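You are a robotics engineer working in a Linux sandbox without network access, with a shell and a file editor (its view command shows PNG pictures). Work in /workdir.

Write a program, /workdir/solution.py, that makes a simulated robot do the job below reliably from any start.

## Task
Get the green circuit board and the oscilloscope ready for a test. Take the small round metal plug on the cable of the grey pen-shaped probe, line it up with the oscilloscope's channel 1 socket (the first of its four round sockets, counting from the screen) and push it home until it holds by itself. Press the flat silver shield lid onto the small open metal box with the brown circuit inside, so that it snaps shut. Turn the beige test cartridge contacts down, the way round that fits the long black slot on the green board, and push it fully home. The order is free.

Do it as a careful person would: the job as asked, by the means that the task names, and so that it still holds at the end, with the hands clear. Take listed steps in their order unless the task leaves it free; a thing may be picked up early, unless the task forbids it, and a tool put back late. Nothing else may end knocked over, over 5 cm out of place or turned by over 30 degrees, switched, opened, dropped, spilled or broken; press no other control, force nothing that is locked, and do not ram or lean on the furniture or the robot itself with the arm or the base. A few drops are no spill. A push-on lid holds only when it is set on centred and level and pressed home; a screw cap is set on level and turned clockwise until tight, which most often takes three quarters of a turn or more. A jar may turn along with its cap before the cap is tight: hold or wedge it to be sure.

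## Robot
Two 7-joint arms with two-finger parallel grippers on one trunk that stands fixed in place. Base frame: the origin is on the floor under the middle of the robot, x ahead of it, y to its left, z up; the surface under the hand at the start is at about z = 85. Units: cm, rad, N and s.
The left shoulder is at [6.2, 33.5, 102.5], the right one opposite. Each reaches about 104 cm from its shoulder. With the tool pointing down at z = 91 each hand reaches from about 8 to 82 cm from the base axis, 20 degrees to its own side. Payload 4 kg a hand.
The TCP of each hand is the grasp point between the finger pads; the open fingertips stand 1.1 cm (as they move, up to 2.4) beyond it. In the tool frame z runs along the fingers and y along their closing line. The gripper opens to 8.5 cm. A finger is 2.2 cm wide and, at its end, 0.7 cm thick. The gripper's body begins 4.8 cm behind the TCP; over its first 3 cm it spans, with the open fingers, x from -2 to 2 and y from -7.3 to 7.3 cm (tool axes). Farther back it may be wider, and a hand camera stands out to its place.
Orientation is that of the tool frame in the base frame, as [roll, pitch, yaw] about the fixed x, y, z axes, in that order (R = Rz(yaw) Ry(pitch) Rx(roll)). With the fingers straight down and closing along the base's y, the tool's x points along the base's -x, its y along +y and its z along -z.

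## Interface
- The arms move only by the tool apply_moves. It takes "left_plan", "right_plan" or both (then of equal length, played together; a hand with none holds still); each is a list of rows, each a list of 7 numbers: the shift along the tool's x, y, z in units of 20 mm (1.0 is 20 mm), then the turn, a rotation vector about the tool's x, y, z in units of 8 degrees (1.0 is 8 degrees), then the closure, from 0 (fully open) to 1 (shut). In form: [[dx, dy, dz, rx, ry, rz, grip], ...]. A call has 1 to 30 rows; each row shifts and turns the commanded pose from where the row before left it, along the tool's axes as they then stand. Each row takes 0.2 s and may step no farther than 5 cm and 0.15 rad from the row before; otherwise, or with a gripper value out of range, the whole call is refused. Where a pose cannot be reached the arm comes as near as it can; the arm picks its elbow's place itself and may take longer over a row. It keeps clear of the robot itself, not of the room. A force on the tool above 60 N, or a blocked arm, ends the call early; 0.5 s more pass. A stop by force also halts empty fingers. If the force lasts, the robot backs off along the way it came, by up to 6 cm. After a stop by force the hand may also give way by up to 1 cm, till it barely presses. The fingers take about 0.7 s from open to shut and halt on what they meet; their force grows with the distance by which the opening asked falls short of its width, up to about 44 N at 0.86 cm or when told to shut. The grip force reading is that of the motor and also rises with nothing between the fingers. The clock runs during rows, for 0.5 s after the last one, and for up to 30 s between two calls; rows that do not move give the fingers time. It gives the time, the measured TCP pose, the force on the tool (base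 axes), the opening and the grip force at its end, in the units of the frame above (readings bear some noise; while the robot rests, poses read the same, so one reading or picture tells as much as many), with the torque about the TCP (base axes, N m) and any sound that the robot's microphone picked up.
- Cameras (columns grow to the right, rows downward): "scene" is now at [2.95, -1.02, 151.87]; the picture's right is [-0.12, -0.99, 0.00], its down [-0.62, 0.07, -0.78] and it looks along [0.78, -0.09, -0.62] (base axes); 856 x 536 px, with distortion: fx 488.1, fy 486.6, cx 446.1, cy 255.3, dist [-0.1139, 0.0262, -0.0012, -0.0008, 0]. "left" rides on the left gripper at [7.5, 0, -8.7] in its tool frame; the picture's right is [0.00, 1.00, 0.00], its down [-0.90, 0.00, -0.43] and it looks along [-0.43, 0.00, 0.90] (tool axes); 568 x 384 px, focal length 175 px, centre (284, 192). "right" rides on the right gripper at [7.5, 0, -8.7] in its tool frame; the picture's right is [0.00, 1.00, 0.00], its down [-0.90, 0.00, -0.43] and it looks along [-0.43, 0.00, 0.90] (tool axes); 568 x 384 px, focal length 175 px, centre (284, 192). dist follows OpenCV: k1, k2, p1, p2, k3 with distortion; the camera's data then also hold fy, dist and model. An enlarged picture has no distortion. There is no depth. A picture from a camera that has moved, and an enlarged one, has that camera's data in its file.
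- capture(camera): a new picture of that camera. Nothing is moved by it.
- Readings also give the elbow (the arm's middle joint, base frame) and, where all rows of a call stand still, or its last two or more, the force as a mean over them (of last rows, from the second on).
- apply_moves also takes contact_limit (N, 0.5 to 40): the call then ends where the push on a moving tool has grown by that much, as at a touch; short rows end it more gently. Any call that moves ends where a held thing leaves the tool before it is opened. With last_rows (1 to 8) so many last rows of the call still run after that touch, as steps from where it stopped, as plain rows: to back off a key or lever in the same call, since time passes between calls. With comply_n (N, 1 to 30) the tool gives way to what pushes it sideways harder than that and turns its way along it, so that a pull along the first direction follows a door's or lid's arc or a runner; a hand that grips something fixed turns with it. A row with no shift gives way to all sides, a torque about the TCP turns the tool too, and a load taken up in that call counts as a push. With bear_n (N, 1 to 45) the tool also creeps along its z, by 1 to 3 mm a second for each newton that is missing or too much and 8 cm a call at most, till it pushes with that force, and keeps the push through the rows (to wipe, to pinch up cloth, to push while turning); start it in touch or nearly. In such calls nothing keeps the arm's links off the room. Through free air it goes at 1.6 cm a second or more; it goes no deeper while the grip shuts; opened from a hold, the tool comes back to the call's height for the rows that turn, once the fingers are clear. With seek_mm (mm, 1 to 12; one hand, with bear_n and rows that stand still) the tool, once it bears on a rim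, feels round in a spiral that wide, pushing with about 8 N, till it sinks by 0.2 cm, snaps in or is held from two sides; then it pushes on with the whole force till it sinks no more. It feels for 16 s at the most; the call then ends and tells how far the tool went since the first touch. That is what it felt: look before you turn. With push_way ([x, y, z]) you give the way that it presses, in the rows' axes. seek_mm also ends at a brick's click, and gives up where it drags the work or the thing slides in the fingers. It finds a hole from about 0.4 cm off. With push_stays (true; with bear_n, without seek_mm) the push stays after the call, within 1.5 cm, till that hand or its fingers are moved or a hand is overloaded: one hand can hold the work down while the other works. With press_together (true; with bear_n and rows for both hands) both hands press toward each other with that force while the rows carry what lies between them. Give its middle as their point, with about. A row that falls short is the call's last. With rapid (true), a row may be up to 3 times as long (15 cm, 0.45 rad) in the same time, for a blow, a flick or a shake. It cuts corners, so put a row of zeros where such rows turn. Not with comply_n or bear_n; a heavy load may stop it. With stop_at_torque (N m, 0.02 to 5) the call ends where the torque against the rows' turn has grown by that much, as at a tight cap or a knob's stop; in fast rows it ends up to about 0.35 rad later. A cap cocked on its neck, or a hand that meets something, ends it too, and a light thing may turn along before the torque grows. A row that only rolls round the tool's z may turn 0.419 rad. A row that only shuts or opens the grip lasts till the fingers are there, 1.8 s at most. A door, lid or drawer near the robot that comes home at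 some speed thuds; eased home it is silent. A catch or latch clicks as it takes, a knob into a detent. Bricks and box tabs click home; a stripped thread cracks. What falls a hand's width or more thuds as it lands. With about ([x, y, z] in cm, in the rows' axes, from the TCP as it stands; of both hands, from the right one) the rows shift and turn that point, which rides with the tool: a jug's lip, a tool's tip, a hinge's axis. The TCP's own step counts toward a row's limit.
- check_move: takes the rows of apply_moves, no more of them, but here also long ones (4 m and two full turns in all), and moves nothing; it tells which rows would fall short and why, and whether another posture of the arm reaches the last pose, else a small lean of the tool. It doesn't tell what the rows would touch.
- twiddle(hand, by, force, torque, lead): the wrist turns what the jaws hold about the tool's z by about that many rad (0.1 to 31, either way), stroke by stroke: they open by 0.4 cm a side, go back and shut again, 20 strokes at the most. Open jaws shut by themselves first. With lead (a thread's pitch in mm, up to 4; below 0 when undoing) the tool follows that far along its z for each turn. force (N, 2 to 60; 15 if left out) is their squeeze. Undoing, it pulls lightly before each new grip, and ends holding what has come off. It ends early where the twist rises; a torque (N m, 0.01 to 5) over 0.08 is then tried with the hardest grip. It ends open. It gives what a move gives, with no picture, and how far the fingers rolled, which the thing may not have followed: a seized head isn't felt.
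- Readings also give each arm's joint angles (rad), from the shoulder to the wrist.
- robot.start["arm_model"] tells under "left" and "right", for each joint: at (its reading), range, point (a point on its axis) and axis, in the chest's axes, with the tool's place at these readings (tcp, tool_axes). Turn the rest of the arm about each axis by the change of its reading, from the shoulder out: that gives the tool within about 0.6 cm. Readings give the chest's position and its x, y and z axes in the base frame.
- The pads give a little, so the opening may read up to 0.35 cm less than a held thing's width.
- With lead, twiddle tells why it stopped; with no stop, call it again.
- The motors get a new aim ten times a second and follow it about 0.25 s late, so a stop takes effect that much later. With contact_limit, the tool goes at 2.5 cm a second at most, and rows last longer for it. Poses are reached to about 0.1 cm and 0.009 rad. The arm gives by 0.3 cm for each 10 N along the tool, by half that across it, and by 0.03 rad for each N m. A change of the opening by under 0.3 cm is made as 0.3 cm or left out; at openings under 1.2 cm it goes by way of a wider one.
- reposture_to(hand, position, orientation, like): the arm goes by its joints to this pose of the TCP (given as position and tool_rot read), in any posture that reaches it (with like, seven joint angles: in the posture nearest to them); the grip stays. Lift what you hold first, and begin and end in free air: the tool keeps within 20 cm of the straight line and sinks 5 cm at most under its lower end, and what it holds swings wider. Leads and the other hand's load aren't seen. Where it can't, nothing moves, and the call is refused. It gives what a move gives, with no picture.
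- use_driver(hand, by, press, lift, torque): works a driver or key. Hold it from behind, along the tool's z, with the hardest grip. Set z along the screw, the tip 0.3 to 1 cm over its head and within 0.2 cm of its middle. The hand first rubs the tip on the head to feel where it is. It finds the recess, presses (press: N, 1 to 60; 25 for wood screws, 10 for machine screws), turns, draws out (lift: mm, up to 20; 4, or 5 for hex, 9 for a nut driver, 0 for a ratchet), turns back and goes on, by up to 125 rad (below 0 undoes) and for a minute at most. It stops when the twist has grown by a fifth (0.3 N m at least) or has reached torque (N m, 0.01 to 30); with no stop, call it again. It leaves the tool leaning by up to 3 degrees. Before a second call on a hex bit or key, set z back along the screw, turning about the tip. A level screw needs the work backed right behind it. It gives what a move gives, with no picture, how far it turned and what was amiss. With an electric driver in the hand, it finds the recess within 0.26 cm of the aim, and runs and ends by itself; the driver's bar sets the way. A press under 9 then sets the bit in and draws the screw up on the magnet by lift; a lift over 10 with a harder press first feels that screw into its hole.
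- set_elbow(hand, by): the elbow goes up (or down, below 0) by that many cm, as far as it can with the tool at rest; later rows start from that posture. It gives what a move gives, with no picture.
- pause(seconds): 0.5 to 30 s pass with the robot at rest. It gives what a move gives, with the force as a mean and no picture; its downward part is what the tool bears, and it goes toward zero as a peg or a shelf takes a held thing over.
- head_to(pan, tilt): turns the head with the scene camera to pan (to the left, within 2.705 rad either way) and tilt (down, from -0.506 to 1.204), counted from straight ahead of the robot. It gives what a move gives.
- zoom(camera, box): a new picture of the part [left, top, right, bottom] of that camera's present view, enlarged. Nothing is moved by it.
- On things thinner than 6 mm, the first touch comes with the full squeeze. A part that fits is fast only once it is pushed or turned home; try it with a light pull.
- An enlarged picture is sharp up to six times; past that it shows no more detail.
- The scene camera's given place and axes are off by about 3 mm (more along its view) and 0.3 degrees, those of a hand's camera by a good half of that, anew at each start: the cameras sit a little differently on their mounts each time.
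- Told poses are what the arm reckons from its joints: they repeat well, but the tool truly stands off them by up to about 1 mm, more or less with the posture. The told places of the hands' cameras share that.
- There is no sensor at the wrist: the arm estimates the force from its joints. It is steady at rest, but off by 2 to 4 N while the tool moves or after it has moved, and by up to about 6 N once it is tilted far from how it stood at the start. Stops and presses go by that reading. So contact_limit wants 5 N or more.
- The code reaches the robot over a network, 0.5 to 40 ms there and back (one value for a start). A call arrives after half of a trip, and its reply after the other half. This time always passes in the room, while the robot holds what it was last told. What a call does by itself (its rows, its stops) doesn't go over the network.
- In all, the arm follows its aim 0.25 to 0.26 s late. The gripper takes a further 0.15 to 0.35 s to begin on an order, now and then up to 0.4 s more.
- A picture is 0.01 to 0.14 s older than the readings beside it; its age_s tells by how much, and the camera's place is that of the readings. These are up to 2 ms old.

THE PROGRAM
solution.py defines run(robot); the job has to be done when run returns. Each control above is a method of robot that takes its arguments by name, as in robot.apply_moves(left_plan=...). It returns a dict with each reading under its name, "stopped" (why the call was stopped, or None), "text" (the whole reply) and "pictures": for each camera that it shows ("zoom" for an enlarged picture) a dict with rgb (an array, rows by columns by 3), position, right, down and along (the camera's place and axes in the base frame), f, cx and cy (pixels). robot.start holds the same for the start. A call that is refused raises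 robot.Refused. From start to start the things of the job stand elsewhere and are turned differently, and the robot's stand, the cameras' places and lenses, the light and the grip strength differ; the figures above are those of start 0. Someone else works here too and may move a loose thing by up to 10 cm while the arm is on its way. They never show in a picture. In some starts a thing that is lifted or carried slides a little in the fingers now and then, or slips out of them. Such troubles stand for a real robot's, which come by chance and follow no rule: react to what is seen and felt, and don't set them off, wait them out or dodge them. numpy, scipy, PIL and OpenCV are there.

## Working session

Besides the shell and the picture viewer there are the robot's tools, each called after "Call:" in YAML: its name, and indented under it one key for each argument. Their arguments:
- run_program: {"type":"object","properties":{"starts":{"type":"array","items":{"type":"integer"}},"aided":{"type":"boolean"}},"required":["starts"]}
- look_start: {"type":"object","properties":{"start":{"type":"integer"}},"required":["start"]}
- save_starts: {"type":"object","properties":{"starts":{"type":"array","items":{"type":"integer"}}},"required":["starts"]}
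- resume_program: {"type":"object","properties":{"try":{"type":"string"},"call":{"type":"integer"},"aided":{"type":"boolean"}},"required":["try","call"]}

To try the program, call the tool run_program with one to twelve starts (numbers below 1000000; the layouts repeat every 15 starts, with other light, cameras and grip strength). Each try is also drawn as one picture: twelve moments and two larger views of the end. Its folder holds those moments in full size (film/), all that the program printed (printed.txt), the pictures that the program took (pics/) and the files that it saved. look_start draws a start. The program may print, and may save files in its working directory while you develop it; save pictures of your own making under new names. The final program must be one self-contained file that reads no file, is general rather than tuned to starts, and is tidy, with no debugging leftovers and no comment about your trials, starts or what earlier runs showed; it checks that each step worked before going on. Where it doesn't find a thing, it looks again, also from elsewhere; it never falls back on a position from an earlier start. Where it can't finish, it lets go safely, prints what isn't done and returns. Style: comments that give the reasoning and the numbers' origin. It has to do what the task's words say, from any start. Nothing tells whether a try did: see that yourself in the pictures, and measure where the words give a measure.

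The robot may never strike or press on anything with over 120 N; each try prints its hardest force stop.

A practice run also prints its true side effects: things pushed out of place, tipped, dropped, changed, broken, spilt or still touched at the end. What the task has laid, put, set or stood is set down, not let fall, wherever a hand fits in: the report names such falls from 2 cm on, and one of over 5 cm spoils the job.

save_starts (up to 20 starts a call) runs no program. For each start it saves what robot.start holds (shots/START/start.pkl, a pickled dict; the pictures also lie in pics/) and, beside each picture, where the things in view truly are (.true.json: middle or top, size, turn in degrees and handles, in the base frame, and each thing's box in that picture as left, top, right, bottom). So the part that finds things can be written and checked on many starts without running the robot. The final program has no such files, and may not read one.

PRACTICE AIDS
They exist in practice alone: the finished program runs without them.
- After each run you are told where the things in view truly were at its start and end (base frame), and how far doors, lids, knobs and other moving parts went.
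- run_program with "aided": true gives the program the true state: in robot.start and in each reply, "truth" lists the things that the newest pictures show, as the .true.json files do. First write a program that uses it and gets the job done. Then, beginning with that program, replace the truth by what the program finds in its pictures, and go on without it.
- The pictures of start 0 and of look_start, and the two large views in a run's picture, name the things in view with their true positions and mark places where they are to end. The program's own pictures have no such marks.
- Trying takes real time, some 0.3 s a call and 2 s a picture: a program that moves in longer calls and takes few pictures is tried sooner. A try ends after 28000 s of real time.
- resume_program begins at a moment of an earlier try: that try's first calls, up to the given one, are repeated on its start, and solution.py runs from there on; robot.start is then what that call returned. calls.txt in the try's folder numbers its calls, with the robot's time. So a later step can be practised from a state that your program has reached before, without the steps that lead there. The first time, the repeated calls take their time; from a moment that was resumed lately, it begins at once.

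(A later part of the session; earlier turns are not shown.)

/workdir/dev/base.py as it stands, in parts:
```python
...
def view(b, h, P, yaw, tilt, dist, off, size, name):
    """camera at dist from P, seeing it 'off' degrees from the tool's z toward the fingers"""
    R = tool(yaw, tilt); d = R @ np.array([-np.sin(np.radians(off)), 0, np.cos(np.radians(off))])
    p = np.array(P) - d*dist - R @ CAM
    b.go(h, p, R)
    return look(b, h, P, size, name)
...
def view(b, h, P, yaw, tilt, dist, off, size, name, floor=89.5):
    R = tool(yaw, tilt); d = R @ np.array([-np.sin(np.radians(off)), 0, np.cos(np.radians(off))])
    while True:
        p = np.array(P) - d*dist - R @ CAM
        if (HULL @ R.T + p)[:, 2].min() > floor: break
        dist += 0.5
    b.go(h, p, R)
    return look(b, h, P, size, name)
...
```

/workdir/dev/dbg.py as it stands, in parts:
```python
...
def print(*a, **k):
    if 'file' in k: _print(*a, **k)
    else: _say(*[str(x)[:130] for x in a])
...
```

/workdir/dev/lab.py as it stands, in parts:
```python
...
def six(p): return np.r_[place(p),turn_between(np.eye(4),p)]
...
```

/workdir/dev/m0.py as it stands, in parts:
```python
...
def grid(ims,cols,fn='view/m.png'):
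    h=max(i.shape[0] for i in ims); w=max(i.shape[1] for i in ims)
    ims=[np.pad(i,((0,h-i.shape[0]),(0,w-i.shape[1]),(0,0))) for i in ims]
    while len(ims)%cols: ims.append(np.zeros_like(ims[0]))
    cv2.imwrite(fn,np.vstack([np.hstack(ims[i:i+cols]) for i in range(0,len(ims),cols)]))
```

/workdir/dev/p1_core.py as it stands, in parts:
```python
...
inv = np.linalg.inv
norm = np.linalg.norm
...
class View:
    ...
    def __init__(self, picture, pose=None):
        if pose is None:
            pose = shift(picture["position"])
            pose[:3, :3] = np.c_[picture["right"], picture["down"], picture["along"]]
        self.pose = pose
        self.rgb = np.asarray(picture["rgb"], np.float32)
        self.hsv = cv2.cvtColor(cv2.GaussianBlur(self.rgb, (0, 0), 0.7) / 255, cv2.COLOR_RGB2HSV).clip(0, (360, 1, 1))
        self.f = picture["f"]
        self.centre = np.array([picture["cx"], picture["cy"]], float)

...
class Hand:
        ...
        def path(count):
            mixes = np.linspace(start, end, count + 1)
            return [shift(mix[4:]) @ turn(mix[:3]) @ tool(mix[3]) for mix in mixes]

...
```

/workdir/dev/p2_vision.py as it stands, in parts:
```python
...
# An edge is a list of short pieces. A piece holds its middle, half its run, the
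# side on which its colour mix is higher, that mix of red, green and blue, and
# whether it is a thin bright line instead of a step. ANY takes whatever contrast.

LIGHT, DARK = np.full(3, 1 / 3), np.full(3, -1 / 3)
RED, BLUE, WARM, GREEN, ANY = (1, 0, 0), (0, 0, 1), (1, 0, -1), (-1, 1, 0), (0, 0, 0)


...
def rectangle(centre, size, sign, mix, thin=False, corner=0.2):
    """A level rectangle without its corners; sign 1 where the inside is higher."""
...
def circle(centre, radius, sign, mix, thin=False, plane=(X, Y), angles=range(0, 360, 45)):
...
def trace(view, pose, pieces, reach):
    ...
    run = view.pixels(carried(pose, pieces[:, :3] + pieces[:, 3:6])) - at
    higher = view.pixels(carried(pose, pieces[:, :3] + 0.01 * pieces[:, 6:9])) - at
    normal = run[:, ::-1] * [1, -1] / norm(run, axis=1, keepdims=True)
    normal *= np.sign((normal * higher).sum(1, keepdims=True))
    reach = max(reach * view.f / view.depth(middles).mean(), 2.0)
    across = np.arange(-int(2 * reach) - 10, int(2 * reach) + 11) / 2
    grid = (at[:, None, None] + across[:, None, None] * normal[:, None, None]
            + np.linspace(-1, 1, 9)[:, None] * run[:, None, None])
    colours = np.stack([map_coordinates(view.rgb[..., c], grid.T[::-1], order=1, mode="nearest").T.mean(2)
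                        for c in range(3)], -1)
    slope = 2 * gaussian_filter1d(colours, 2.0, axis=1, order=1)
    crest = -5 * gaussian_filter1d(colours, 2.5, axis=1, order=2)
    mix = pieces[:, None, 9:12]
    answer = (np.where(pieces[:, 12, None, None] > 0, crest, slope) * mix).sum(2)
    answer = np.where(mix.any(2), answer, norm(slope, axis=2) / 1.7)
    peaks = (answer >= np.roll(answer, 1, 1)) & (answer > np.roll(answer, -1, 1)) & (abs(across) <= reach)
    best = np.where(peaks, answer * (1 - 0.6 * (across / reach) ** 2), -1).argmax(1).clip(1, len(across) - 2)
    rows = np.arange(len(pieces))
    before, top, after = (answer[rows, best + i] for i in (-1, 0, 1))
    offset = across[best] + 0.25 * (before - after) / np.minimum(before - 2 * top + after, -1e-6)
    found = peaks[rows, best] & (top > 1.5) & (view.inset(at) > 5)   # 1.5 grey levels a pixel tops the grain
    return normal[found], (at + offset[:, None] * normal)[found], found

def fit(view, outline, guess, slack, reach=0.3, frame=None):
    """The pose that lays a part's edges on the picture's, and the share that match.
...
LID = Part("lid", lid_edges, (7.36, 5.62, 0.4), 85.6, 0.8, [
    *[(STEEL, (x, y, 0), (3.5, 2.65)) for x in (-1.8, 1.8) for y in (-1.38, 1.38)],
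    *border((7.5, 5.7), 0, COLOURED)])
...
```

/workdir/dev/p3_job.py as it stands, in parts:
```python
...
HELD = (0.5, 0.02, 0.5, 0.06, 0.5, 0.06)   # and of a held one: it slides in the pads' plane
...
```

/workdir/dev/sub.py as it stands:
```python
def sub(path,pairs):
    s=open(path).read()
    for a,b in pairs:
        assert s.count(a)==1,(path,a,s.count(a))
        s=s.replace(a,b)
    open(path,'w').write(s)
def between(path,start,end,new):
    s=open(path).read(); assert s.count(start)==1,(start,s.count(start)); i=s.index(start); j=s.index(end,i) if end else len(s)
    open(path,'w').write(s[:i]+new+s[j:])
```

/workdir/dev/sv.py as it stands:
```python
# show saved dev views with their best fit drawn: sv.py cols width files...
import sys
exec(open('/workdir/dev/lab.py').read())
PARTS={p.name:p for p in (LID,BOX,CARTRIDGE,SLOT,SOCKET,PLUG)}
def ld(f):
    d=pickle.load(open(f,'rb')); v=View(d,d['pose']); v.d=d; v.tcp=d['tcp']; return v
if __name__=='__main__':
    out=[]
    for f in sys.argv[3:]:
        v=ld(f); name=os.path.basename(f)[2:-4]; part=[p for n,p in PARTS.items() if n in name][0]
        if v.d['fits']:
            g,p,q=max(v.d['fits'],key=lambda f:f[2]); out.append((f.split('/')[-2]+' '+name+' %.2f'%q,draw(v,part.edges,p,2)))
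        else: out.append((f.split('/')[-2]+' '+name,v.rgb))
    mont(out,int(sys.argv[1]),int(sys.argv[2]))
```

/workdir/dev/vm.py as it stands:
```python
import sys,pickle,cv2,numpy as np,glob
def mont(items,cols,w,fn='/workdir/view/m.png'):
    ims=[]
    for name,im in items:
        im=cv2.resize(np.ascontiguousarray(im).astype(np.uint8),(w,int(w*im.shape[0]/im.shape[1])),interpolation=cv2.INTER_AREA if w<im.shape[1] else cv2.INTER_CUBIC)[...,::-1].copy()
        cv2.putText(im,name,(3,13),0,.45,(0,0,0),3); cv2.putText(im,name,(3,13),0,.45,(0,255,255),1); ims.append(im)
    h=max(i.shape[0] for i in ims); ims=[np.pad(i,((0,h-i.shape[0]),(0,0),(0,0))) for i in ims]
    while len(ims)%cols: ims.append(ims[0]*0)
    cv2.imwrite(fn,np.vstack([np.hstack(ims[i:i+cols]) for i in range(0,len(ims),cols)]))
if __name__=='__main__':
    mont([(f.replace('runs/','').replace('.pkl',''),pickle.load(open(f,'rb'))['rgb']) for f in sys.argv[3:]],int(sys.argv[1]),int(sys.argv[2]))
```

```bash
cd /workdir; ls runs | tail -30; for s in 66; do echo == $s; cat runs/027_start$s/log.txt | cut -c1-200 | head -120; done
```

```text
024_start68
024_start69
024_start70
024_start71
024_start72
025_start0
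026_start75
026_start76
026_start77
026_start78
026_start79
026_start80
026_start81
026_start82
026_start83
026_start84
026_start85
026_start88
027_start60
027_start61
027_start62
027_start63
027_start64
027_start66
027_start67
027_start68
027_start69
027_start70
027_start71
027_start72
== 66
  5.8 camera left [-0.21  0.12  0.46] match 1.00
 13.9 camera right [-0.01  0.1   0.02] match 1.00
 25.4 locate lid head [72.6 38.  85.6 90.   1. ] [0.99]
 29.9 unfold left [ -5. -11.  35.  96.   4.  83.   9.] [-0. 20.  1. 72. -0. 88.  1.] 4.5 s
 33.3 locate lid v3 [72.4 37.5 85.6 90.   1. ] [1.]
 33.3 measure lid v4 [72.4  37.53 85.44 89.9   0.  ] match [1.   0.82]
 35.7 measure lid v5 [72.4  37.54 85.47 89.92  0.  ] match [1.]
 41.1   call 30 STOP stopped in row 11 (left hand): the force on the tool changed by as much as was asked; the  []
 44.2 seize lid call 32 opening 7.35 grip 25.2 F [-0.7 -1.7  2.3] tcp z 86.77 in tool [-0.05 -0.02  1.3 ]
 46.6   call 34 STOP stopped in row 3 (left hand): the held thing left the tool; the commanded pose is now the  []
 46.6 #34 Trouble: stopped in row 3 (left hand): the held thing left the tool; the commanded pose is now the measured one.
 52.3 locate lid v6 [72.44 36.72 85.6  90.    1.  ] [1.   0.96 0.9 ]
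 52.3 measure lid v7 [72.39 36.74 85.47 90.79  0.  ] match [1. 1. 1. 1.]
 56.5 measure lid v8 [72.41 36.71 85.5  90.83  0.  ] match [1. 1. 1. 1.]
 62.7   call 47 STOP stopped in row 11 (left hand): the force on the tool changed by as much as was asked; the  []
 65.3 seize lid call 49 opening 7.35 grip 25.8 F [-0.4 -0.9 -2.1] tcp z 86.76 in tool [0.03 0.1  1.26]
 67.5 grip left lid v9 [-0.06  0.    0.11] [-0.05 -0.1  -0.02] match 0.93 4 open 7.35
 67.5 locate box head [63.5  27.1  87.39 -4.    1.  ] [0.82]
 73.2 locate box v10 [63.4  26.6  87.39 -4.    1.  ] [0.87]
 73.2 measure box v11 [63.44 26.64 87.33 -2.99  0.  ] match [0.93]
 75.0 #56 STAGED DROP ('lid', 0, -7, 0) [63.04 19.69 90.8 ]
 77.2 #58 Trouble: staged drop.
 82.1 locate lid v12 [62.94 19.6  85.6  -2.    1.  ] [0.99 0.98 0.92]
 82.1 measure lid v13 [62.97 19.57 85.74 -2.39  0.  ] match [1. 1. 1. 1.]
 86.4 measure lid v14 [62.99 19.55 85.76 -2.42  3.45] match [1. 1. 1. 1.]
 92.9   call 71 STOP stopped in row 12 (left hand): the force on the tool changed by as much as was asked; the  []
 95.5 seize lid call 73 opening 7.35 grip 25.8 F [-0.6 -0.7 -0.8] tcp z 86.81 in tool [-0.01  0.    1.06]
 97.7 grip left lid v15 [-0.    0.   -0.04] [-0.14 -0.83 -0.1 ] match 0.86 4 open 7.35
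 99.8 locate box v16 [63.44 26.54 87.39 -2.    1.  ] [0.87]
 99.8 measure box v17 [63.45 26.65 87.3  -3.02  0.  ] match [0.93]
101.7   call 80 STOP stopped in row 6 (left hand): the held thing left the tool; the commanded pose is now the  []
101.7 #80 Trouble: stopped in row 6 (left hand): the held thing left the tool; the commanded pose is now the measured one.
107.4 locate lid v18 [62.82 27.95 87.8  -2.    1.  ] [0.71 0.86 0.91]
107.4 measure lid v19 [62.7  28.03 87.58 -3.48  5.11] match [1. 1. 1. 1.]
112.1 measure lid v20 [62.7  28.06 87.59 -3.43  5.12] match [1. 1. 1. 1.]
119.2   call 93 STOP stopped in row 13 (left hand): the force on the tool changed by as much as was asked; the  []
121.8 seize lid call 95 opening 7.35 grip 26.3 F [-1.  -0.1  1.8] tcp z 88.70 in tool [0.09 0.27 1.1 ]
124.0 SLID left lid v21 [-0.04  0.    0.36] [ 0.01 -0.37 -0.04] match 0.82 4 open 7.35
125.5 locate box v22 [63.35 26.65 87.39 -4.    1.  ] [0.87]
125.5 measure box v23 [63.43 26.65 87.31 -3.    0.  ] match [0.91]
127.5   call 102 STOP stopped in row 6 (left hand): the held thing left the tool; the commanded pose is now the  []
127.5 #102 Trouble: stopped in row 6 (left hand): the held thing left the tool; the commanded pose is now the measured one.
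133.0 locate lid v24 [63.23 26.51 87.8   2.    1.  ] [0.75 0.87 0.99]
133.0 measure lid v25 [63.25 26.63 87.68  1.08  0.  ] match [0.99 0.99 0.99 0.99]
137.2 measure lid v26 [63.25 26.59 87.69  1.04  0.  ] match [0.99 0.99 0.99 0.99]
146.9 seize lid call 117 opening 7.35 grip 26.1 F [-0.5 -1.1 -1.1] tcp z 88.97 in tool [0.05 0.04 1.28]
149.2   call 119 STOP stopped in row 2 (left hand): the held thing left the tool; the commanded pose is now the  []
149.2 #119 Trouble: stopped in row 2 (left hand): the held thing left the tool; the commanded pose is now the measured one.
154.5 locate lid v27 [63.24 26.55 87.8   0.    1.  ] [0.75 0.89 0.99]
154.5 measure lid v28 [63.26 26.64 87.61 -0.97  0.  ] match [1. 1. 1. 1.]
158.6 measure lid v29 [63.25 26.61 87.63 -1.02  0.  ] match [0.99 0.99 0.99 0.99]
168.7 seize lid call 134 opening 7.35 grip 25.9 F [ 0.4 -1.  -0.9] tcp z 88.93 in tool [-0.04  0.01  1.3 ]
169.9   call 135 STOP stopped in row 3 (left hand): the held thing left the tool; the commanded pose is now the  []
169.9 #135 Trouble: stopped in row 3 (left hand): the held thing left the tool; the commanded pose is now the measured one.
175.4 locate lid v30 [63.24 26.51 87.8   0.    1.  ] [0.75 0.89 0.99]
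175.4 measure lid v31 [63.27 26.64 87.62 -1.32  0.  ] match [1. 1. 1. 1.]
179.3 measure lid v32 [63.3  26.64 87.61 -1.35  0.  ] match [1. 1. 1. 1.]
188.8 seize lid call 150 opening 7.35 grip 26.0 F [-1.2 -1.3 -1.8] tcp z 88.91 in tool [ 0.05 -0.01  1.3 ]
191.1 grip left lid v33 [ 0.02 -0.   -0.02] [ 0.09 -0.06  0.  ] match 0.91 4 open 7.35
192.7 locate box v34 [63.23 26.55 87.39  0.    1.  ] [0.88]
192.7 measure box v35 [63.25 26.59 87.31 -0.74  0.  ] match [0.93]
193.9   call 157 STOP stopped in row 3 (left hand): the held thing left the tool; the commanded pose is now the  []
193.9 #157 Trouble: stopped in row 3 (left hand): the held thing left the tool; the commanded pose is now the measured one.
199.8 locate lid v36 [64.14 32.21 85.6  -2.    1.  ] [0.97 0.92 0.86]
206.2 locate lid v37 [64.04 32.11 85.6  -2.    1.  ] [0.86 0.85 0.85]
206.2 measure lid v38 [64.03 32.1  85.46 -2.05  0.  ] match [1. 1. 1. 1.]
210.5 measure lid v39 [64.05 32.09 85.47 -2.16  0.  ] match [1. 1. 1. 1.]
216.8   call 172 STOP stopped in row 11 (left hand): the force on the tool changed by as much as was asked; the  []
219.6 seize lid call 174 opening 7.35 grip 25.4 F [-2.5 -1.4  0.3] tcp z 86.76 in tool [0.04 0.02 1.29]
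221.8 grip left lid v40 [-0.02 -0.    0.06] [ 0.32  0.05 -0.1 ] match 0.92 4 open 7.35
223.9 locate box v41 [63.15 26.49 87.39 -2.    1.  ] [0.88]
223.9 measure box v42 [63.25 26.51 87.27 -0.79  0.  ] match [0.97]
226.8 grip left lid v43 [-0.    0.01  0.03] [-0.    0.08 -0.04] match 0.91 4 open 7.35
229.9   call 184 STOP stopped in row 3 (left hand): the held thing left the tool; the commanded pose is now the  []
229.9 #184 Trouble: stopped in row 3 (left hand): the held thing left the tool; the commanded pose is now the measured one.
233.7 #187 result False
238.9 most turned shoulder left 3 [ -5. -11.  35.  96.   4.  83.  10.]
238.9 most turned shoulder right 6 [  1. -12.  39.  96.   6.  83.   7.]
```

```bash
cd /workdir; ls runs/026_start75 runs/026_start76 | head -70; cat dev/lab.py | head -64
```

```text
runs/026_start75:
calls.txt
film
film.png
log.txt
pics
printed.txt
solution.py
v_01_fingers_left.pkl
v_02_fingers_right.pkl
v_03_wide_lid.pkl
v_04_at_lid.pkl
v_05_at_lid.pkl
v_06_held_lid_left.pkl
v_07_wide_box.pkl
v_08_wide_box.pkl
v_09_at_box.pkl
v_10_held_lid_left.pkl
v_11_done_lid.pkl
v_12_wide_cartridge.pkl
v_13_at_cartridge.pkl
v_14_at_cartridge.pkl
v_15_held_cartridge_left.pkl
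v_16_held_cartridge_left.pkl
v_17_held_cartridge_left.pkl
v_18_wide_slot.pkl
v_19_at_slot.pkl
v_20_held_cartridge_right.pkl
v_21_done_cartridge.pkl
v_22_wide_plug.pkl
v_23_at_plug.pkl
v_24_at_plug.pkl
v_25_held_plug_right.pkl
v_26_wide_socket.pkl
v_27_at_socket.pkl
v_28_at_socket.pkl
v_29_held_plug_right.pkl
v_30_held_plug_right.pkl
v_31_done_plug.pkl

runs/026_start76:
calls.txt
film
film.png
log.txt
pics
printed.txt
solution.py
v_01_fingers_left.pkl
v_02_fingers_right.pkl
v_03_wide_lid.pkl
v_04_at_lid.pkl
v_05_at_lid.pkl
v_06_held_lid_left.pkl
v_07_wide_box.pkl
v_08_at_box.pkl
v_09_held_lid_left.pkl
v_10_done_lid.pkl
v_11_wide_cartridge.pkl
v_12_at_cartridge.pkl
v_13_at_cartridge.pkl
v_14_held_cartridge_left.pkl
v_15_held_cartridge_left.pkl
v_16_held_cartridge_left.pkl
v_17_wide_slot.pkl
v_18_at_slot.pkl
v_19_held_cartridge_right.pkl
v_20_done_cartridge.pkl
v_21_wide_plug.pkl
v_22_at_plug.pkl
import sys,pickle,glob,time
sys.path.insert(0,'/workdir/dev')
exec(open('/workdir/dev/p1_core.py').read())
import os
if os.path.exists('/workdir/dev/p2_vision.py'): exec(open('/workdir/dev/p2_vision.py').read())
from vm import mont
np.set_printoptions(precision=3,suppress=True,linewidth=170)
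RUNS=sorted(glob.glob('/workdir/runs/01[78]_start*'),key=lambda r:int(r.split('start')[1])%15)
def load(run,name):
    d=pickle.load(open(f'{run}/v_{name}.pkl','rb')); v=View(d,d['pose']); v.state=d['state']; return v
def tcp(v,h):
    p=shift(v.state[h+'_position']); p[:3,:3]=Rotation.from_euler('xyz',v.state[h+'_tool_rot']).as_matrix(); return p
def truth(run): return pickle.load(open(f'{run}/v_truth.pkl','rb'))
def back(v,pix,point,normal):
    d=v.pose[:3,:3]@np.r_[(np.asarray(pix)+.5-v.centre)/v.f,1]; o=place(v.pose)
    return o+d*((np.asarray(point)-o)@normal)/(d@normal)
def draw(view,outline,pose,k=1,reach=.04):
    P=np.array(outline(carried(inv(pose),place(view.pose))),float); n,q,ok=trace(view,pose,P,reach)
    im=cv2.resize(view.rgb.astype(np.uint8),None,fx=k,fy=k,interpolation=cv2.INTER_CUBIC)
    for a,b,o in zip(view.pixels(carried(pose,P[:,:3]-.6*P[:,3:6])),view.pixels(carried(pose,P[:,:3]+.6*P[:,3:6])),ok):
        cv2.line(im,tuple((((a+.5)*k-.5)*16).astype(int).tolist()),tuple((((b+.5)*k-.5)*16).astype(int).tolist()),(0,255,0) if o else (255,0,0),1,cv2.LINE_AA,4)
    return im
def six(p): return np.r_[place(p),turn_between(np.eye(4),p)]
def refine(items,model,dims,free,rounds=3,reach=.12):
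    """items: list of [views,guess,slack]; joint fit of the poses and of the model's dims"""
    dims=dict(dims); ch=np.zeros((len(items),6)); mv=lambda i,c: items[i][1]@shift(c[:3])@turn(c[3:])
    for r in np.geomspace(reach,.04,rounds):
        for it in range(3):
            A=np.eye(len(free))*1e-2; B=np.zeros(len(free)); keep=[]; allr=[]
            for i,(views,g,sl) in enumerate(items):
                M=[]
                for v in views:
                    eye=carried(inv(mv(i,ch[i])),place(v.pose)); P=np.array(model(eye,**dims),float); M.append((v,eye,len(P))+trace(v,mv(i,ch[i]),P,r))
                def res(c,d,cache={}):
                    out=[]
                    for v,eye,n,nr,q,ok in M:
                        P=np.array(model(eye,**d),float)
                        if len(P)!=n: return None
                        pts=carried(mv(i,c),P[ok,:3]); out.append(((v.pixels(pts)-q)*nr).sum(1)*v.depth(pts)/v.f)
                    return np.concatenate(out)
                r0=res(ch[i],dims); s=max(r/4,.012); w=1/(1+(r0/s)**2)**2/s**2; allr.append(r0)
                Jp=np.array([(res(ch[i]+e*1e-4,dims)-r0)/1e-4 for e in np.eye(6)]).T
                Jd=np.array([(res(ch[i],{**dims,k:dims[k]+1e-5})-r0)/1e-5 for k in free]).T.reshape(len(r0),len(free))
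                pr=(.3/np.array(sl,float))**2; H=Jp.T@(Jp*w[:,None])+np.diag(pr); b=Jp.T@(w*r0)+pr*ch[i]; C=Jp.T@(Jd*w[:,None])
                A+=Jd.T@(Jd*w[:,None])-C.T@np.linalg.solve(H,C); B+=Jd.T@(w*r0)-C.T@np.linalg.solve(H,b); keep.append((H,b,C))
            dd=-np.linalg.solve(A,B) if free else np.zeros(0)
            for k,x in zip(free,dd): dims[k]+=x
            for i,(H,b,C) in enumerate(keep): ch[i]-=np.linalg.solve(H,b+C@dd)
    allr=np.concatenate(allr); print({k:round(float(x),3) for k,x in dims.items()},'med',np.median(abs(allr)).round(4),'n',len(allr))
    return dims,[mv(i,c) for i,c in enumerate(ch)]
_C={}
def cal(run,h):
    if (run,h) not in _C:
        v=load(run,'fingers_'+h); v.pose=HAND_CAMERA; p,q=fit(v,finger_edges,np.eye(4),[.3,.3,.3,.01,.01,.01],.6); p,q=fit(v,finger_edges,p,[.3,.3,.3,.01,.01,.01],.3); _C[run,h]=inv(p)@HAND_CAMERA
    return _C[run,h]
def cview(run,name):
    h='left' if name[:3] in('lid','box','car') else 'right'; v=load(run,name); v.pose=tcp(v,h)@cal(run,h); v.tcp=tcp(v,h); return v
FLAT=[1,1,.3,.2,.2,10]
import json
def pics(r):
    out=[]
    for f in sorted(glob.glob(f'{r}/pics/*_zoom.json')):
        d=json.load(open(f)); d['rgb']=cv2.imread(f[:-4]+'png')[...,::-1]; v=View(d); v.name=os.path.basename(f)[:3]; out.append(v)
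    return out
```

```bash
cd /workdir; cat > dev/n1.py <<'E'
exec(open('/workdir/dev/sv.py').read().split("if __name__")[0])
out=[]
for s in (75,76,77,78,80,81):
    f=sorted(glob.glob(f'/workdir/runs/026_start{s}/v_*held_lid_left.pkl'))[-1]
    v=ld(f); out.append((f'{s} '+os.path.basename(f),v.rgb))
mont(out,3,1500)
E
python3 dev/n1.py; for r in runs/026_start*; do grep -A6 "lined up lid" $r/log.txt | cut -c1-150 | head -7; done
```

```text
 71.8 lined up lid call 57 [-0.06  0.06  0.32 -0.23 -0.19 -0.02] twist -81 strain 0.46 lean 0 q7 81
 73.2    push d 0.04 [-0.06  0.05 -0.04 -0.23 -0.12 -0.02] F [ 0.5  1.2 -0.3] left F 
 74.5    push d 0.11 [-0.    0.02 -0.11 -0.12 -0.19 -0.02] F [-0.6  0.9  4.7] left F 
 75.8    push d 0.14 [ 0.03  0.   -0.14  0.28 -0.19  0.1 ] F [-2.6  2.1 11.6] left F 
 77.1   call 61   ['heard: snap']
 77.1    push d 0.24 [-0.01  0.02 -0.24  0.17 -0.19  0.1 ] F [-4.7  0.7 16.4] left F 
 78.2    push d 0.24 [-0.01  0.01 -0.24  0.17 -0.07  0.1 ] F [-1.8  0.6  6.8] left F 
 58.8 lined up lid call 42 [ 0.02 -0.04  0.32  0.07 -0.02 -0.19] twist 152 strain 0.87 lean 0 q7 -116
 60.1    push d 0.08 [-0.02 -0.01 -0.08  0.07 -0.02 -0.19] F [-0.1  0.2  0.9] left F 
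 61.4    push d 0.18 [-0.03  0.01 -0.18  0.19 -0.02 -0.19] F [-1.4  0.4  7.2] left F 
 62.7   call 45   ['heard: snap']
 62.7    push d 0.30 [-0.06  0.03 -0.3   0.19 -0.02 -0.19] F [-1.5  1.3 11.4] left F 
 63.8    push d 0.29 [-0.05  0.04 -0.29  0.19 -0.02 -0.19] F [0.9 2.2 3.9] left F 
 66.6 DONE lid call 49 by sight moved [ 0.02 -0.01  0.03 -0.04 -0.14  0.04] match 1.00 at [52.56 31.55 87.62]
 58.2 lined up lid call 42 [ 0.01 -0.01  0.26  0.24  0.24  0.07] twist -84 strain 0.48 lean 0 q7 77
 59.5    push d 0.09 [ 0.01 -0.   -0.09  0.24  0.24  0.07] F [-0.2  0.2  0.7] left F 
 60.9    push d 0.15 [ 0.05  0.01 -0.15  0.25 -0.11  0.07] F [-1.5  0.3  5.1] left F 
 62.2    push d 0.17 [ 0.07  0.   -0.17  0.19 -0.22 -0.04] F [-3.6  0.7 11.3] left F 
 63.6   call 46   ['heard: snap']
 63.6    push d 0.27 [ 0.03  0.01 -0.27  0.19 -0.22 -0.04] F [-5.8  0.9 14.5] left F 
 64.7    push d 0.27 [ 0.03  0.   -0.27  0.19 -0.22 -0.04] F [-2.3  0.4  6.4] left F 
 59.2 lined up lid call 42 [-0.   -0.04  0.29  0.46  0.02 -0.06] twist -141 strain 0.81 lean 1 q7 121
 60.5    push d 0.08 [ 0.01 -0.04 -0.08  0.23 -0.09 -0.06] F [ 1.  -1.1  0.4] left F 
 61.8    push d 0.20 [ 0.03 -0.   -0.2   0.52 -0.09  0.  ] F [ 1.1 -0.7  3.2] left F 
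 63.1    push d 0.22 [ 0.06  0.01 -0.22  0.63 -0.15  0.  ] F [ 0.2  0.1 10.9] left F 
 64.4   call 46   ['heard: snap']
 64.4    push d 0.35 [ 0.05 -0.04 -0.35  0.63 -0.15  0.  ] F [-1.3  1.3 16.2] left F 
 65.5    push d 0.34 [ 0.05 -0.03 -0.34  0.52 -0.15 -0.05] F [-1.  -0.7  5.8] left F 
116.6 lined up lid call 79 [ 0.   -0.02  0.37 -0.11 -0.19  0.27] twist -59 strain 0.34 lean 1 q7 35
118.0    push d 0.08 [-0.01 -0.06 -0.08  0.   -0.12  0.27] F [ 0.2 -0.8  1.7] left F 
119.3    push d 0.12 [-0.   -0.04 -0.12  0.23 -0.01  0.32] F [-0.5 -0.8  6.9] left F 
120.6    push d 0.15 [ 0.04 -0.05 -0.15  0.12  0.17  0.26] F [-1.6  0.6 14.2] left F 
121.9    push d 0.18 [ 0.05 -0.08 -0.18  0.06 -0.12  0.33] F [-1.9  0.8 19.4] left F 
123.2   call 84   ['heard: snap']
123.2    push d 0.55 [ 0.03 -0.12 -0.55 -0.11 -0.23  0.16] F [-2.9  0.7 20.2] left F 
 58.9 lined up lid call 42 [-0.02 -0.01  0.32 -0.02  0.04 -0.12] twist 141 strain 0.80 lean 0 q7 -107
 60.2    push d 0.10 [-0.04  0.01 -0.1  -0.02 -0.02 -0.12] F [ 0.7 -0.2  0.3] left F 
 61.6    push d 0.12 [-0.05  0.02 -0.12  0.1  -0.02 -0.12] F [ 0.  -0.1  4.7] left F 
 62.9    push d 0.15 [-0.08  0.04 -0.15  0.27  0.16 -0.24] F [-0.3 -0.9 10.5] left F 
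 64.2   call 46   ['heard: snap']
 64.2    push d 0.28 [-0.03  0.03 -0.28  0.27  0.16 -0.12] F [-3.3 -0.2 15.6] left F 
 65.3    push d 0.27 [-0.04  0.04 -0.27  0.27  0.16 -0.12] F [-1.2  0.   6.8] left F 
 58.5 lined up lid call 42 [ 0.02 -0.03  0.37  0.03  0.33  0.22] twist -86 strain 0.49 lean 0 q7 99
 59.9    push d 0.04 [ 0.02  0.   -0.04  0.03  0.33  0.22] F [0.6 0.1 0.8] left F 
 61.2    push d 0.16 [ 0.06 -0.01 -0.16  0.03 -0.2  -0.07] F [0.7 1.  5.5] left F 
 62.5    push d 0.17 [ 0.07 -0.01 -0.17  0.03 -0.31 -0.07] F [ 0.   0.  10.1] left F 
 63.9   call 46   ['heard: snap']
 63.9    push d 0.31 [ 0.05 -0.01 -0.31  0.03 -0.2  -0.07] F [-2.8  1.  15.2] left F 
 65.0    push d 0.30 [ 0.06 -0.01 -0.3   0.03 -0.2  -0.07] F [0.  0.8 6. ] left F 
 57.1 lined up lid call 42 [-0.03 -0.02  0.32  0.41 -0.28 -0.04] twist 35 strain 0.20 lean 0 q7 1
 58.4    push d 0.14 [-0.05 -0.03 -0.14  0.41 -0.28 -0.04] F [-1.1 -0.2 -0.2] left F 
 59.7    push d 0.19 [-0.05 -0.07 -0.19  0.24 -0.05  0.02] F [-2.5 -0.9  6.1] left F 
 61.0   call 45   ['heard: snap']
 61.0    push d 0.30 [-0.03 -0.03 -0.3   0.24  0.07  0.02] F [-4.2 -1.4 12.8] left F 
 62.1    push d 0.30 [-0.02 -0.03 -0.3   0.24 -0.05  0.02] F [-1.7 -0.7  2.7] left F 
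 64.5 DONE lid call 49 by sight moved [ 0.01 -0.    0.01 -0.14  0.08 -0.01] match 1.00 at [51.17 36.85 87.56]
 63.6 lined up lid call 42 [-0.01  0.02  0.27 -0.14  0.3  -0.26] twist -10 strain 0.15 lean 0 q7 8
 64.9    push d 0.08 [ 0.03 -0.01 -0.08 -0.02  0.18 -0.26] F [-0.3 -0.1 -0.9] left F 
 66.2    push d 0.14 [ 0.01 -0.04 -0.14 -0.14  0.18 -0.15] F [-1.4  0.6  5.1] left F 
 67.5    push d 0.17 [ 0.02 -0.06 -0.17 -0.19  0.06 -0.03] F [-3.4  1.2 12.5] left F 
 68.8   call 46   ['heard: snap']
 68.8    push d 0.34 [ 0.05 -0.05 -0.34 -0.42  0.11 -0.15] F [-4.1  2.7 16.5] left F 
 69.9    push d 0.33 [ 0.06 -0.06 -0.33 -0.31  0.11 -0.15] F [-1.2  1.7  4.9] left F 
 62.9 lined up lid call 42 [ 0.07 -0.03  0.35  0.1   0.11  0.09] twist -56 strain 0.52 lean 0 q7 54
 64.2    push d 0.07 [ 0.05  0.03 -0.07 -0.35 -0.01  0.09] F [-0.3  0.6  0.3] left F 
 65.6    push d 0.21 [ 0.08  0.01 -0.21 -0.3  -0.07  0.09] F [-1.5  1.   4.6] left F 
 66.9    push d 0.22 [ 0.13 -0.02 -0.22 -0.35 -0.25 -0.03] F [-1.6  0.5  8.8] left F 
 68.2   call 46   ['heard: snap']
 68.2    push d 0.31 [ 0.07 -0.02 -0.31 -0.47 -0.19  0.03] F [-2.4  1.1 13.8] left F 
 69.3    push d 0.31 [ 0.07 -0.02 -0.31 -0.41 -0.07  0.03] F [-1.9  0.9  6.9] left F 
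 58.7 lined up lid call 42 [-0.02  0.02  0.3  -0.    0.25  0.16] twist -84 strain 0.48 lean 1 q7 85
 60.0    push d 0.08 [-0.01  0.01 -0.08 -0.    0.25  0.16] F [ 0.8 -0.6  1. ] left F 
 61.4    push d 0.24 [-0.01  0.02 -0.24  0.17  0.13  0.16] F [1.6 1.2 4.8] left F 
 62.7    push d 0.28 [ 0.02  0.01 -0.28  0.17 -0.11  0.27] F [-0.2  1.8 11.2] left F 
 64.0   call 46   ['heard: snap']
 64.0    push d 0.39 [ 0.01  0.04 -0.39  0.17  0.02  0.27] F [-1.6  1.9 14.6] left F 
 65.2    push d 0.39 [ 0.01  0.03 -0.39  0.17  0.13  0.16] F [1.5 1.3 6.4] left F 
```

View /workdir/view/m.png

```text
read_image /workdir/view/m.png failed: ret.returncode=1, ret.stderr=b'convert: the picture is 4500x2028 pixels; each side may be at most 4096\n'
```

```bash
cd /workdir; cat dev/vm.py; sed -i 's/mont(out,3,1500)/mont(out,3,560)/' dev/n1.py; python3 dev/n1.py
```

```text
import sys,pickle,cv2,numpy as np,glob
def mont(items,cols,w,fn='/workdir/view/m.png'):
    ims=[]
    for name,im in items:
        im=cv2.resize(np.ascontiguousarray(im).astype(np.uint8),(w,int(w*im.shape[0]/im.shape[1])),interpolation=cv2.INTER_AREA if w<im.shape[1] else cv2.INTER_CUBIC)[...,::-1].copy()
        cv2.putText(im,name,(3,13),0,.45,(0,0,0),3); cv2.putText(im,name,(3,13),0,.45,(0,255,255),1); ims.append(im)
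    h=max(i.shape[0] for i in ims); ims=[np.pad(i,((0,h-i.shape[0]),(0,0),(0,0))) for i in ims]
    while len(ims)%cols: ims.append(ims[0]*0)
    cv2.imwrite(fn,np.vstack([np.hstack(ims[i:i+cols]) for i in range(0,len(ims),cols)]))
if __name__=='__main__':
    mont([(f.replace('runs/','').replace('.pkl',''),pickle.load(open(f,'rb'))['rgb']) for f in sys.argv[3:]],int(sys.argv[1]),int(sys.argv[2]))
```

View /workdir/view/m.png

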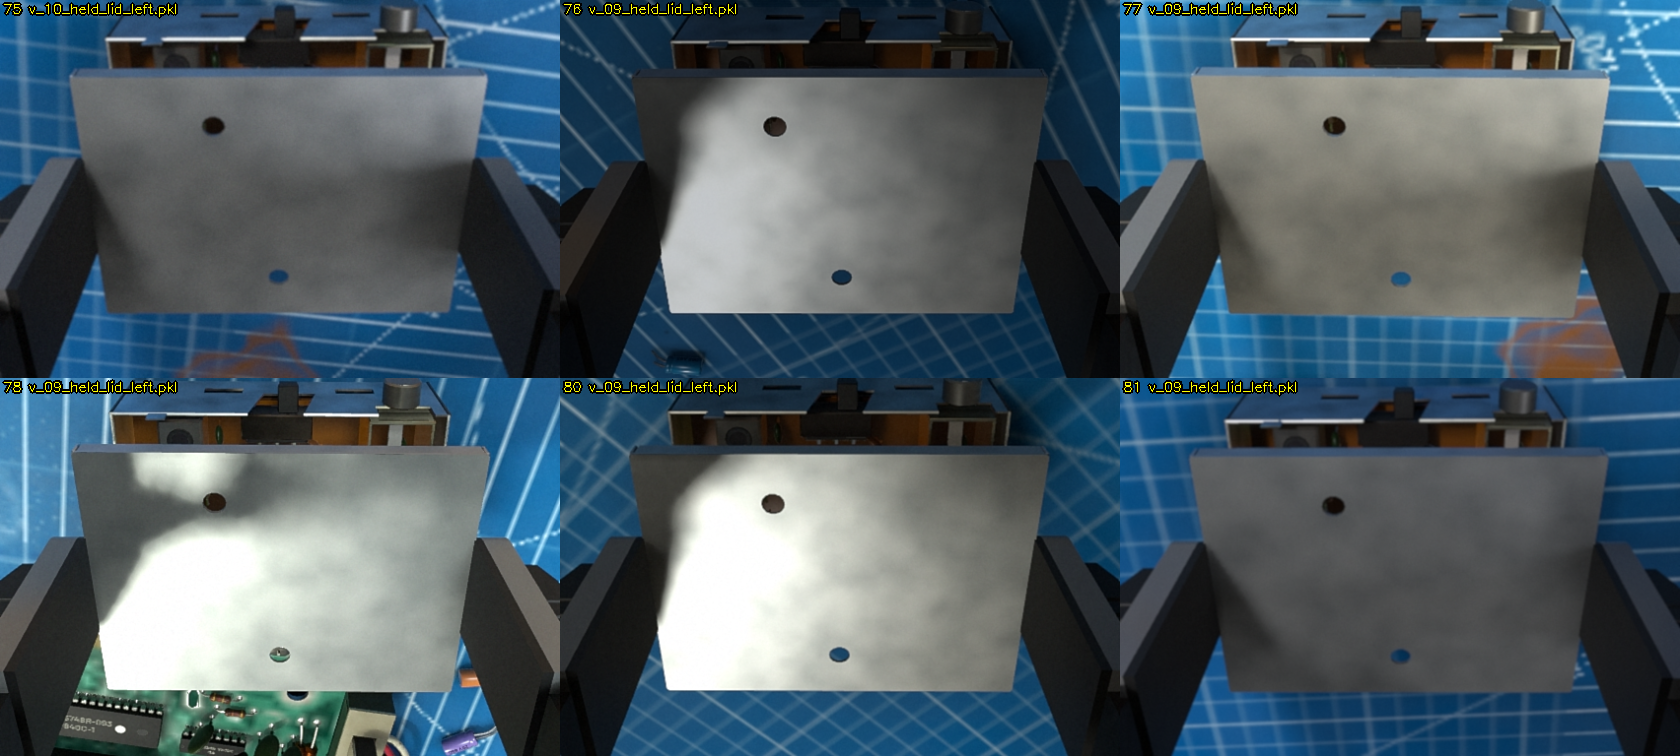

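```bash
cd /workdir; grep -H "measure lid" runs/02[3467]_start*/log.txt | awk '{ if ($0 ~ /None/) print; else { n=split($0,a,"]"); m=split(a[1],b," "); if (b[m]+0>8) print } }' | cut -c1-170
```

```text
runs/024_start61/log.txt: 82.2 measure lid v10 None match [0.55 0.54 0.54 0.53]
runs/024_start61/log.txt: 85.8 measure lid v12 [  55.96   30.28   87.11 -115.02   28.24] match [0.75 0.75 0.53 0.51]
runs/024_start61/log.txt: 94.5 measure lid v13 [  55.93   30.19   86.93 -115.06   29.47] match [1. 1. 1. 1.]
runs/024_start62/log.txt: 82.2 measure lid v10 [68.2  30.05 87.08  4.91 23.74] match [0.91 0.91 0.91 0.91]
runs/024_start62/log.txt: 86.8 measure lid v11 [68.2  30.02 87.09  4.99 23.92] match [0.91 0.91 0.91 0.91]
runs/024_start63/log.txt: 87.5 measure lid v10 [ 46.42   4.62  86.77 -48.34  27.6 ] match [1. 1. 1. 1.]
runs/024_start63/log.txt: 91.6 measure lid v11 [ 46.39   4.63  86.79 -48.27  27.74] match [1. 1. 1. 1.]
runs/026_start85/log.txt: 86.1 measure lid v12 [ 60.26  35.06  86.82 105.05  28.34] match [0.99 0.99 0.99 0.99]
runs/026_start85/log.txt: 91.3 measure lid v13 [ 60.34  35.06  86.89 104.8   28.36] match [0.95 0.95 0.95 0.95]
runs/027_start60/log.txt: 67.5 measure lid v10 [69.68 38.55 86.93 19.53 20.91] match [0.99 0.99 0.99 0.99]
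runs/027_start61/log.txt: 68.4 measure lid v10 [  55.72   35.11   87.27 -130.61   24.24] match [0.83 0.83 0.83 0.83]
runs/027_start61/log.txt: 75.3 measure lid v11 [  55.72   35.18   87.02 -130.55   23.64] match [0.92 0.92 0.92 0.92]
runs/027_start62/log.txt: 63.0 measure lid v10 [63.73 33.84 86.93 -2.1  23.61] match [0.8  0.8  0.71 0.71]
runs/027_start62/log.txt: 68.6 measure lid v11 [63.72 33.88 86.85 -2.35 23.92] match [0.82 0.82 0.82 0.82]
runs/027_start63/log.txt: 98.7 measure lid v15 None match [0.57 0.57 0.5  0.5 ]
runs/027_start63/log.txt:102.9 measure lid v17 None match [0.54 0.53 0.53 0.53]
runs/027_start63/log.txt:134.0 measure lid v20 None match [0.54 0.54 0.47 0.46]
runs/027_start63/log.txt:160.9 measure lid v22 [ 44.69   8.73  86.51 -79.1   26.61] match [0.74 0.74 0.74 0.74]
runs/027_start63/log.txt:166.4 measure lid v23 [ 44.69   8.68  86.54 -79.06  26.38] match [0.89 0.83 0.83 0.83]
runs/027_start64/log.txt: 68.0 measure lid v10 [52.7   6.28 86.86 -1.41 20.5 ] match [0.99 0.99 0.99 0.99]
runs/027_start64/log.txt: 75.3 measure lid v11 [52.69  6.3  86.84 -1.32 20.47] match [0.95 0.95 0.95 0.95]
runs/027_start68/log.txt:107.4 measure lid v15 [ 45.44  19.05  86.97 143.94  23.7 ] match [0.68 0.68 0.68 0.68]
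runs/027_start68/log.txt:112.6 measure lid v16 [ 45.48  19.06  86.96 143.88  23.76] match [0.87 0.87 0.87 0.87]
runs/027_start68/log.txt:140.7 measure lid v19 None match [0.26 0.26 0.26 0.26]
runs/027_start68/log.txt:144.9 measure lid v21 None match [0.24 0.24 0.24 0.24]
runs/027_start68/log.txt:171.4 measure lid v23 [42.94 24.74 86.49 77.11 26.26] match [0.92 0.92 0.92 0.92]
runs/027_start68/log.txt:177.4 measure lid v24 [42.94 24.7  86.48 77.06 26.06] match [0.89 0.89 0.89 0.89]
runs/027_start68/log.txt:228.0 measure lid v30 None match [0.29 0.28 0.28 0.28]
runs/027_start68/log.txt:256.4 measure lid v33 None match [0.29 0.28 0.26 0.26]
runs/027_start68/log.txt:282.4 measure lid v35 None match [0.36 0.34 0.3  0.29]
runs/027_start68/log.txt:286.4 measure lid v37 None match [0.33 0.32 0.32 0.32]
runs/027_start68/log.txt:313.4 measure lid v39 None match [0.32 0.32 0.32 0.3 ]
runs/027_start68/log.txt:317.7 measure lid v41 None match [0.3  0.3  0.28 0.28]
runs/027_start68/log.txt:342.5 measure lid v43 None match [0.58 0.58 0.58 0.58]
runs/027_start68/log.txt:346.3 measure lid v45 None match [0.55 0.54 0.42 0.42]
runs/027_start68/log.txt:371.5 measure lid v47 None match [0.33 0.32 0.29 0.29]
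runs/027_start68/log.txt:375.7 measure lid v49 None match [0.3  0.3  0.29 0.29]
runs/027_start68/log.txt:400.9 measure lid v51 None match [0.32 0.32 0.32 0.3 ]
runs/027_start68/log.txt:404.8 measure lid v53 None match [0.32 0.32 0.29 0.29]
runs/027_start68/log.txt:432.8 measure lid v56 None match [0.29 0.28 0.28 0.28]
runs/027_start68/log.txt:457.4 measure lid v58 None match [0.3  0.29 0.29 0.28]
runs/027_start68/log.txt:461.8 measure lid v60 None match [0.32 0.3  0.29 0.29]
runs/027_start68/log.txt:487.3 measure lid v62 None match [0.36 0.36 0.36 0.33]
runs/027_start68/log.txt:491.1 measure lid v64 None match [0.33 0.32 0.32 0.3 ]
runs/027_start68/log.txt:517.5 measure lid v66 None match [0.36 0.36 0.32 0.32]
runs/027_start68/log.txt:521.5 measure lid v68 None match [0.43 0.43 0.43 0.42]
runs/027_start68/log.txt:548.9 measure lid v70 None match [0.32 0.32 0.29 0.29]
runs/027_start68/log.txt:552.7 measure lid v72 None match [0.33 0.32 0.32 0.32]
runs/027_start69/log.txt: 59.4 measure lid v10 [61.7  41.12 86.71 44.36 20.77] match [0.78 0.78 0.78 0.78]
runs/027_start69/log.txt: 65.5 measure lid v11 [61.62 41.15 86.58 44.09 23.48] match [0.99 0.99 0.99 0.99]
runs/027_start70/log.txt: 62.7 measure lid v11 [ 62.53  41.94  86.75 104.13  17.38] match [1. 1. 1. 1.]
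runs/027_start70/log.txt: 70.1 measure lid v12 [ 62.59  41.92  86.72 104.54  16.4 ] match [0.86 0.84 0.84 0.84]
runs/027_start71/log.txt: 70.0 measure lid v10 [ 57.02  34.42  86.82 147.58  22.28] match [0.87 0.87 0.87 0.87]
runs/027_start71/log.txt: 75.2 measure lid v11 [ 57.04  34.51  86.72 147.61  23.22] match [0.96 0.95 0.95 0.86]
runs/027_start71/log.txt: 90.1 measure lid v13 [ 57.04  34.48  86.73 148.14  21.81] match [0.95 0.95 0.95 0.95]
runs/027_start71/log.txt: 94.7 measure lid v14 [ 57.01  34.46  86.8  148.06  21.31] match [0.83 0.82 0.82 0.82]
runs/027_start72/log.txt: 60.8 measure lid v10 [ 52.48  31.73  87.21 128.75  22.04] match [0.74 0.74 0.74 0.72]
runs/027_start72/log.txt: 67.0 measure lid v11 [ 52.37  31.64  87.04 128.54  24.56] match [1. 1. 1. 1.]
```

```bash
cd /workdir; cp dev/p1_core.py dev/p1_core_v6.py; cp dev/p2_vision.py dev/p2_vision_v6.py; cp dev/p3_job.py dev/p3_job_v6.py
python3 - <<'E'
exec(open('dev/sub.py').read())
sub('dev/p1_core.py',[
("""        self.hsv = cv2""","""        # A fourth layer is high on bare metal, and low on mat, wood and board alike.
        self.layers = np.dstack([self.rgb, self.rgb.min(2) - 0.5 * self.rgb.max(2)])
        self.hsv = cv2""")])
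sub('dev/p2_vision.py',[
("""# side on which its colour mix is higher, that mix of red, green and blue, and
# whether it is a thin bright line instead of a step. ANY takes whatever contrast.

LIGHT, DARK = np.full(3, 1 / 3), np.full(3, -1 / 3)
RED, BLUE, WARM, GREEN, ANY = (1, 0, 0), (0, 0, 1), (1, 0, -1), (-1, 1, 0), (0, 0, 0)
""","""# side on which its colour mix is higher, that mix of the picture's layers, and
# whether it is a thin bright line instead of a step. ANY takes whatever contrast.

RED, BLUE, PALE = np.eye(4)[[0, 2, 3]]
LIGHT, GREEN, ANY = np.array([1, 1, 1, 0]) / 3, np.array([-1, 1, 0, 0]), np.zeros(4)
DARK, WARM = -LIGHT, RED - BLUE
"""),
("""map_coordinates(view.rgb[..., c], grid.T[::-1], order=1, mode="nearest").T.mean(2)
                        for c in range(3)], -1)""","""map_coordinates(view.layers[..., c], grid.T[::-1], order=1, mode="nearest").T.mean(2)
                        for c in range(4)], -1)"""),
("pieces[:, None, 9:12]","pieces[:, None, 9:13]"),
("pieces[:, 12, None, None]","pieces[:, 13, None, None]"),
("norm(slope, axis=2) / 1.7","norm(slope[..., :3], axis=2) / 1.7"),
])
E
cat > dev/n2.py <<'E'
exec(open('/workdir/dev/sv.py').read().split("if __name__")[0])
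RESTING = (1, 1, 0.3, 0.2, 0.2, 10); HELD = (0.5, 0.02, 0.5, 0.06, 0.5, 0.06)
def mk(mix): return lambda eye: (rectangle((0, 0, 0), LID.size[:2], 1, mix) + circle((1.19, -1.8, 0), 0.2, -1, mix) + circle((0, 1.8, 0), 0.2, -1, mix))
mixes=dict(red=RED,pale=PALE,both=(RED+2*PALE)/2)
for kind in ('at_lid','held_lid_left','done_lid'):
    res={k:[] for k in mixes}
    for f in sorted(glob.glob(f'/workdir/runs/02[26]_start*/v_[01]*_{kind}.pkl')):
        v=ld(f)
        if not v.d['fits']: continue
        g,p,q=max(v.d['fits'],key=lambda f:f[2])
        if q<.6 or p[2,2]<.995: continue
        for k,m in mixes.items():
            pp,qq=fit(v,mk(m),g,HELD,frame=v.tcp) if 'held' in kind else fit(v,mk(m),g,RESTING)
            res[k].append(np.r_[six(inv(p)@pp),qq])
    for k,r in res.items():
        r=np.array(r); print(kind,k,len(r),'mean',r.mean(0),'max',abs(r[:,:6]).max(0),'minq',np.sort(r[:,6])[:3])
E
python3 dev/n2.py
```

```text
at_lid red 54 mean [ 0.     0.003  0.001  0.184  0.008 -0.002  0.989] max [0.053 0.089 0.46  5.139 0.408 0.099] minq [0.671 0.711 1.   ]
at_lid pale 54 mean [-0.    -0.001  0.012  0.205  0.003 -0.004  0.988] max [0.055 0.084 0.479 5.138 0.474 0.129] minq [0.671 0.697 1.   ]
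at_lid both 54 mean [-0.     0.001  0.008  0.199  0.005 -0.003  0.988] max [0.059 0.086 0.493 5.332 0.458 0.121] minq [0.671 0.684 1.   ]
held_lid_left red 48 mean [-0.     0.    -0.     0.     0.     0.     0.899] max [0. 0. 0. 0. 0. 0.] minq [0.697 0.711 0.724]
held_lid_left pale 48 mean [ 0.001 -0.009  0.008  0.041  0.002 -0.002  0.91 ] max [0.029 0.126 0.072 2.626 0.216 0.134] minq [0.75  0.75  0.763]
held_lid_left both 48 mean [ 0.002 -0.004  0.005  0.002  0.002 -0.003  0.912] max [0.029 0.124 0.045 2.508 0.124 0.134] minq [0.724 0.763 0.803]
done_lid red 22 mean [-0.    -0.     0.    -0.004 -0.009 -0.003  0.977] max [0.002 0.    0.001 0.02  0.127 0.043] minq [0.829 0.921 0.921]
done_lid pale 22 mean [-0.    -0.003  0.005 -0.006  0.021  0.011  0.995] max [0.002 0.009 0.014 0.165 0.142 0.081] minq [0.974 0.974 0.974]
done_lid both 22 mean [-0.    -0.002  0.003 -0.007  0.012  0.005  0.995] max [0.002 0.006 0.009 0.11  0.103 0.059] minq [0.961 0.974 0.974]
```

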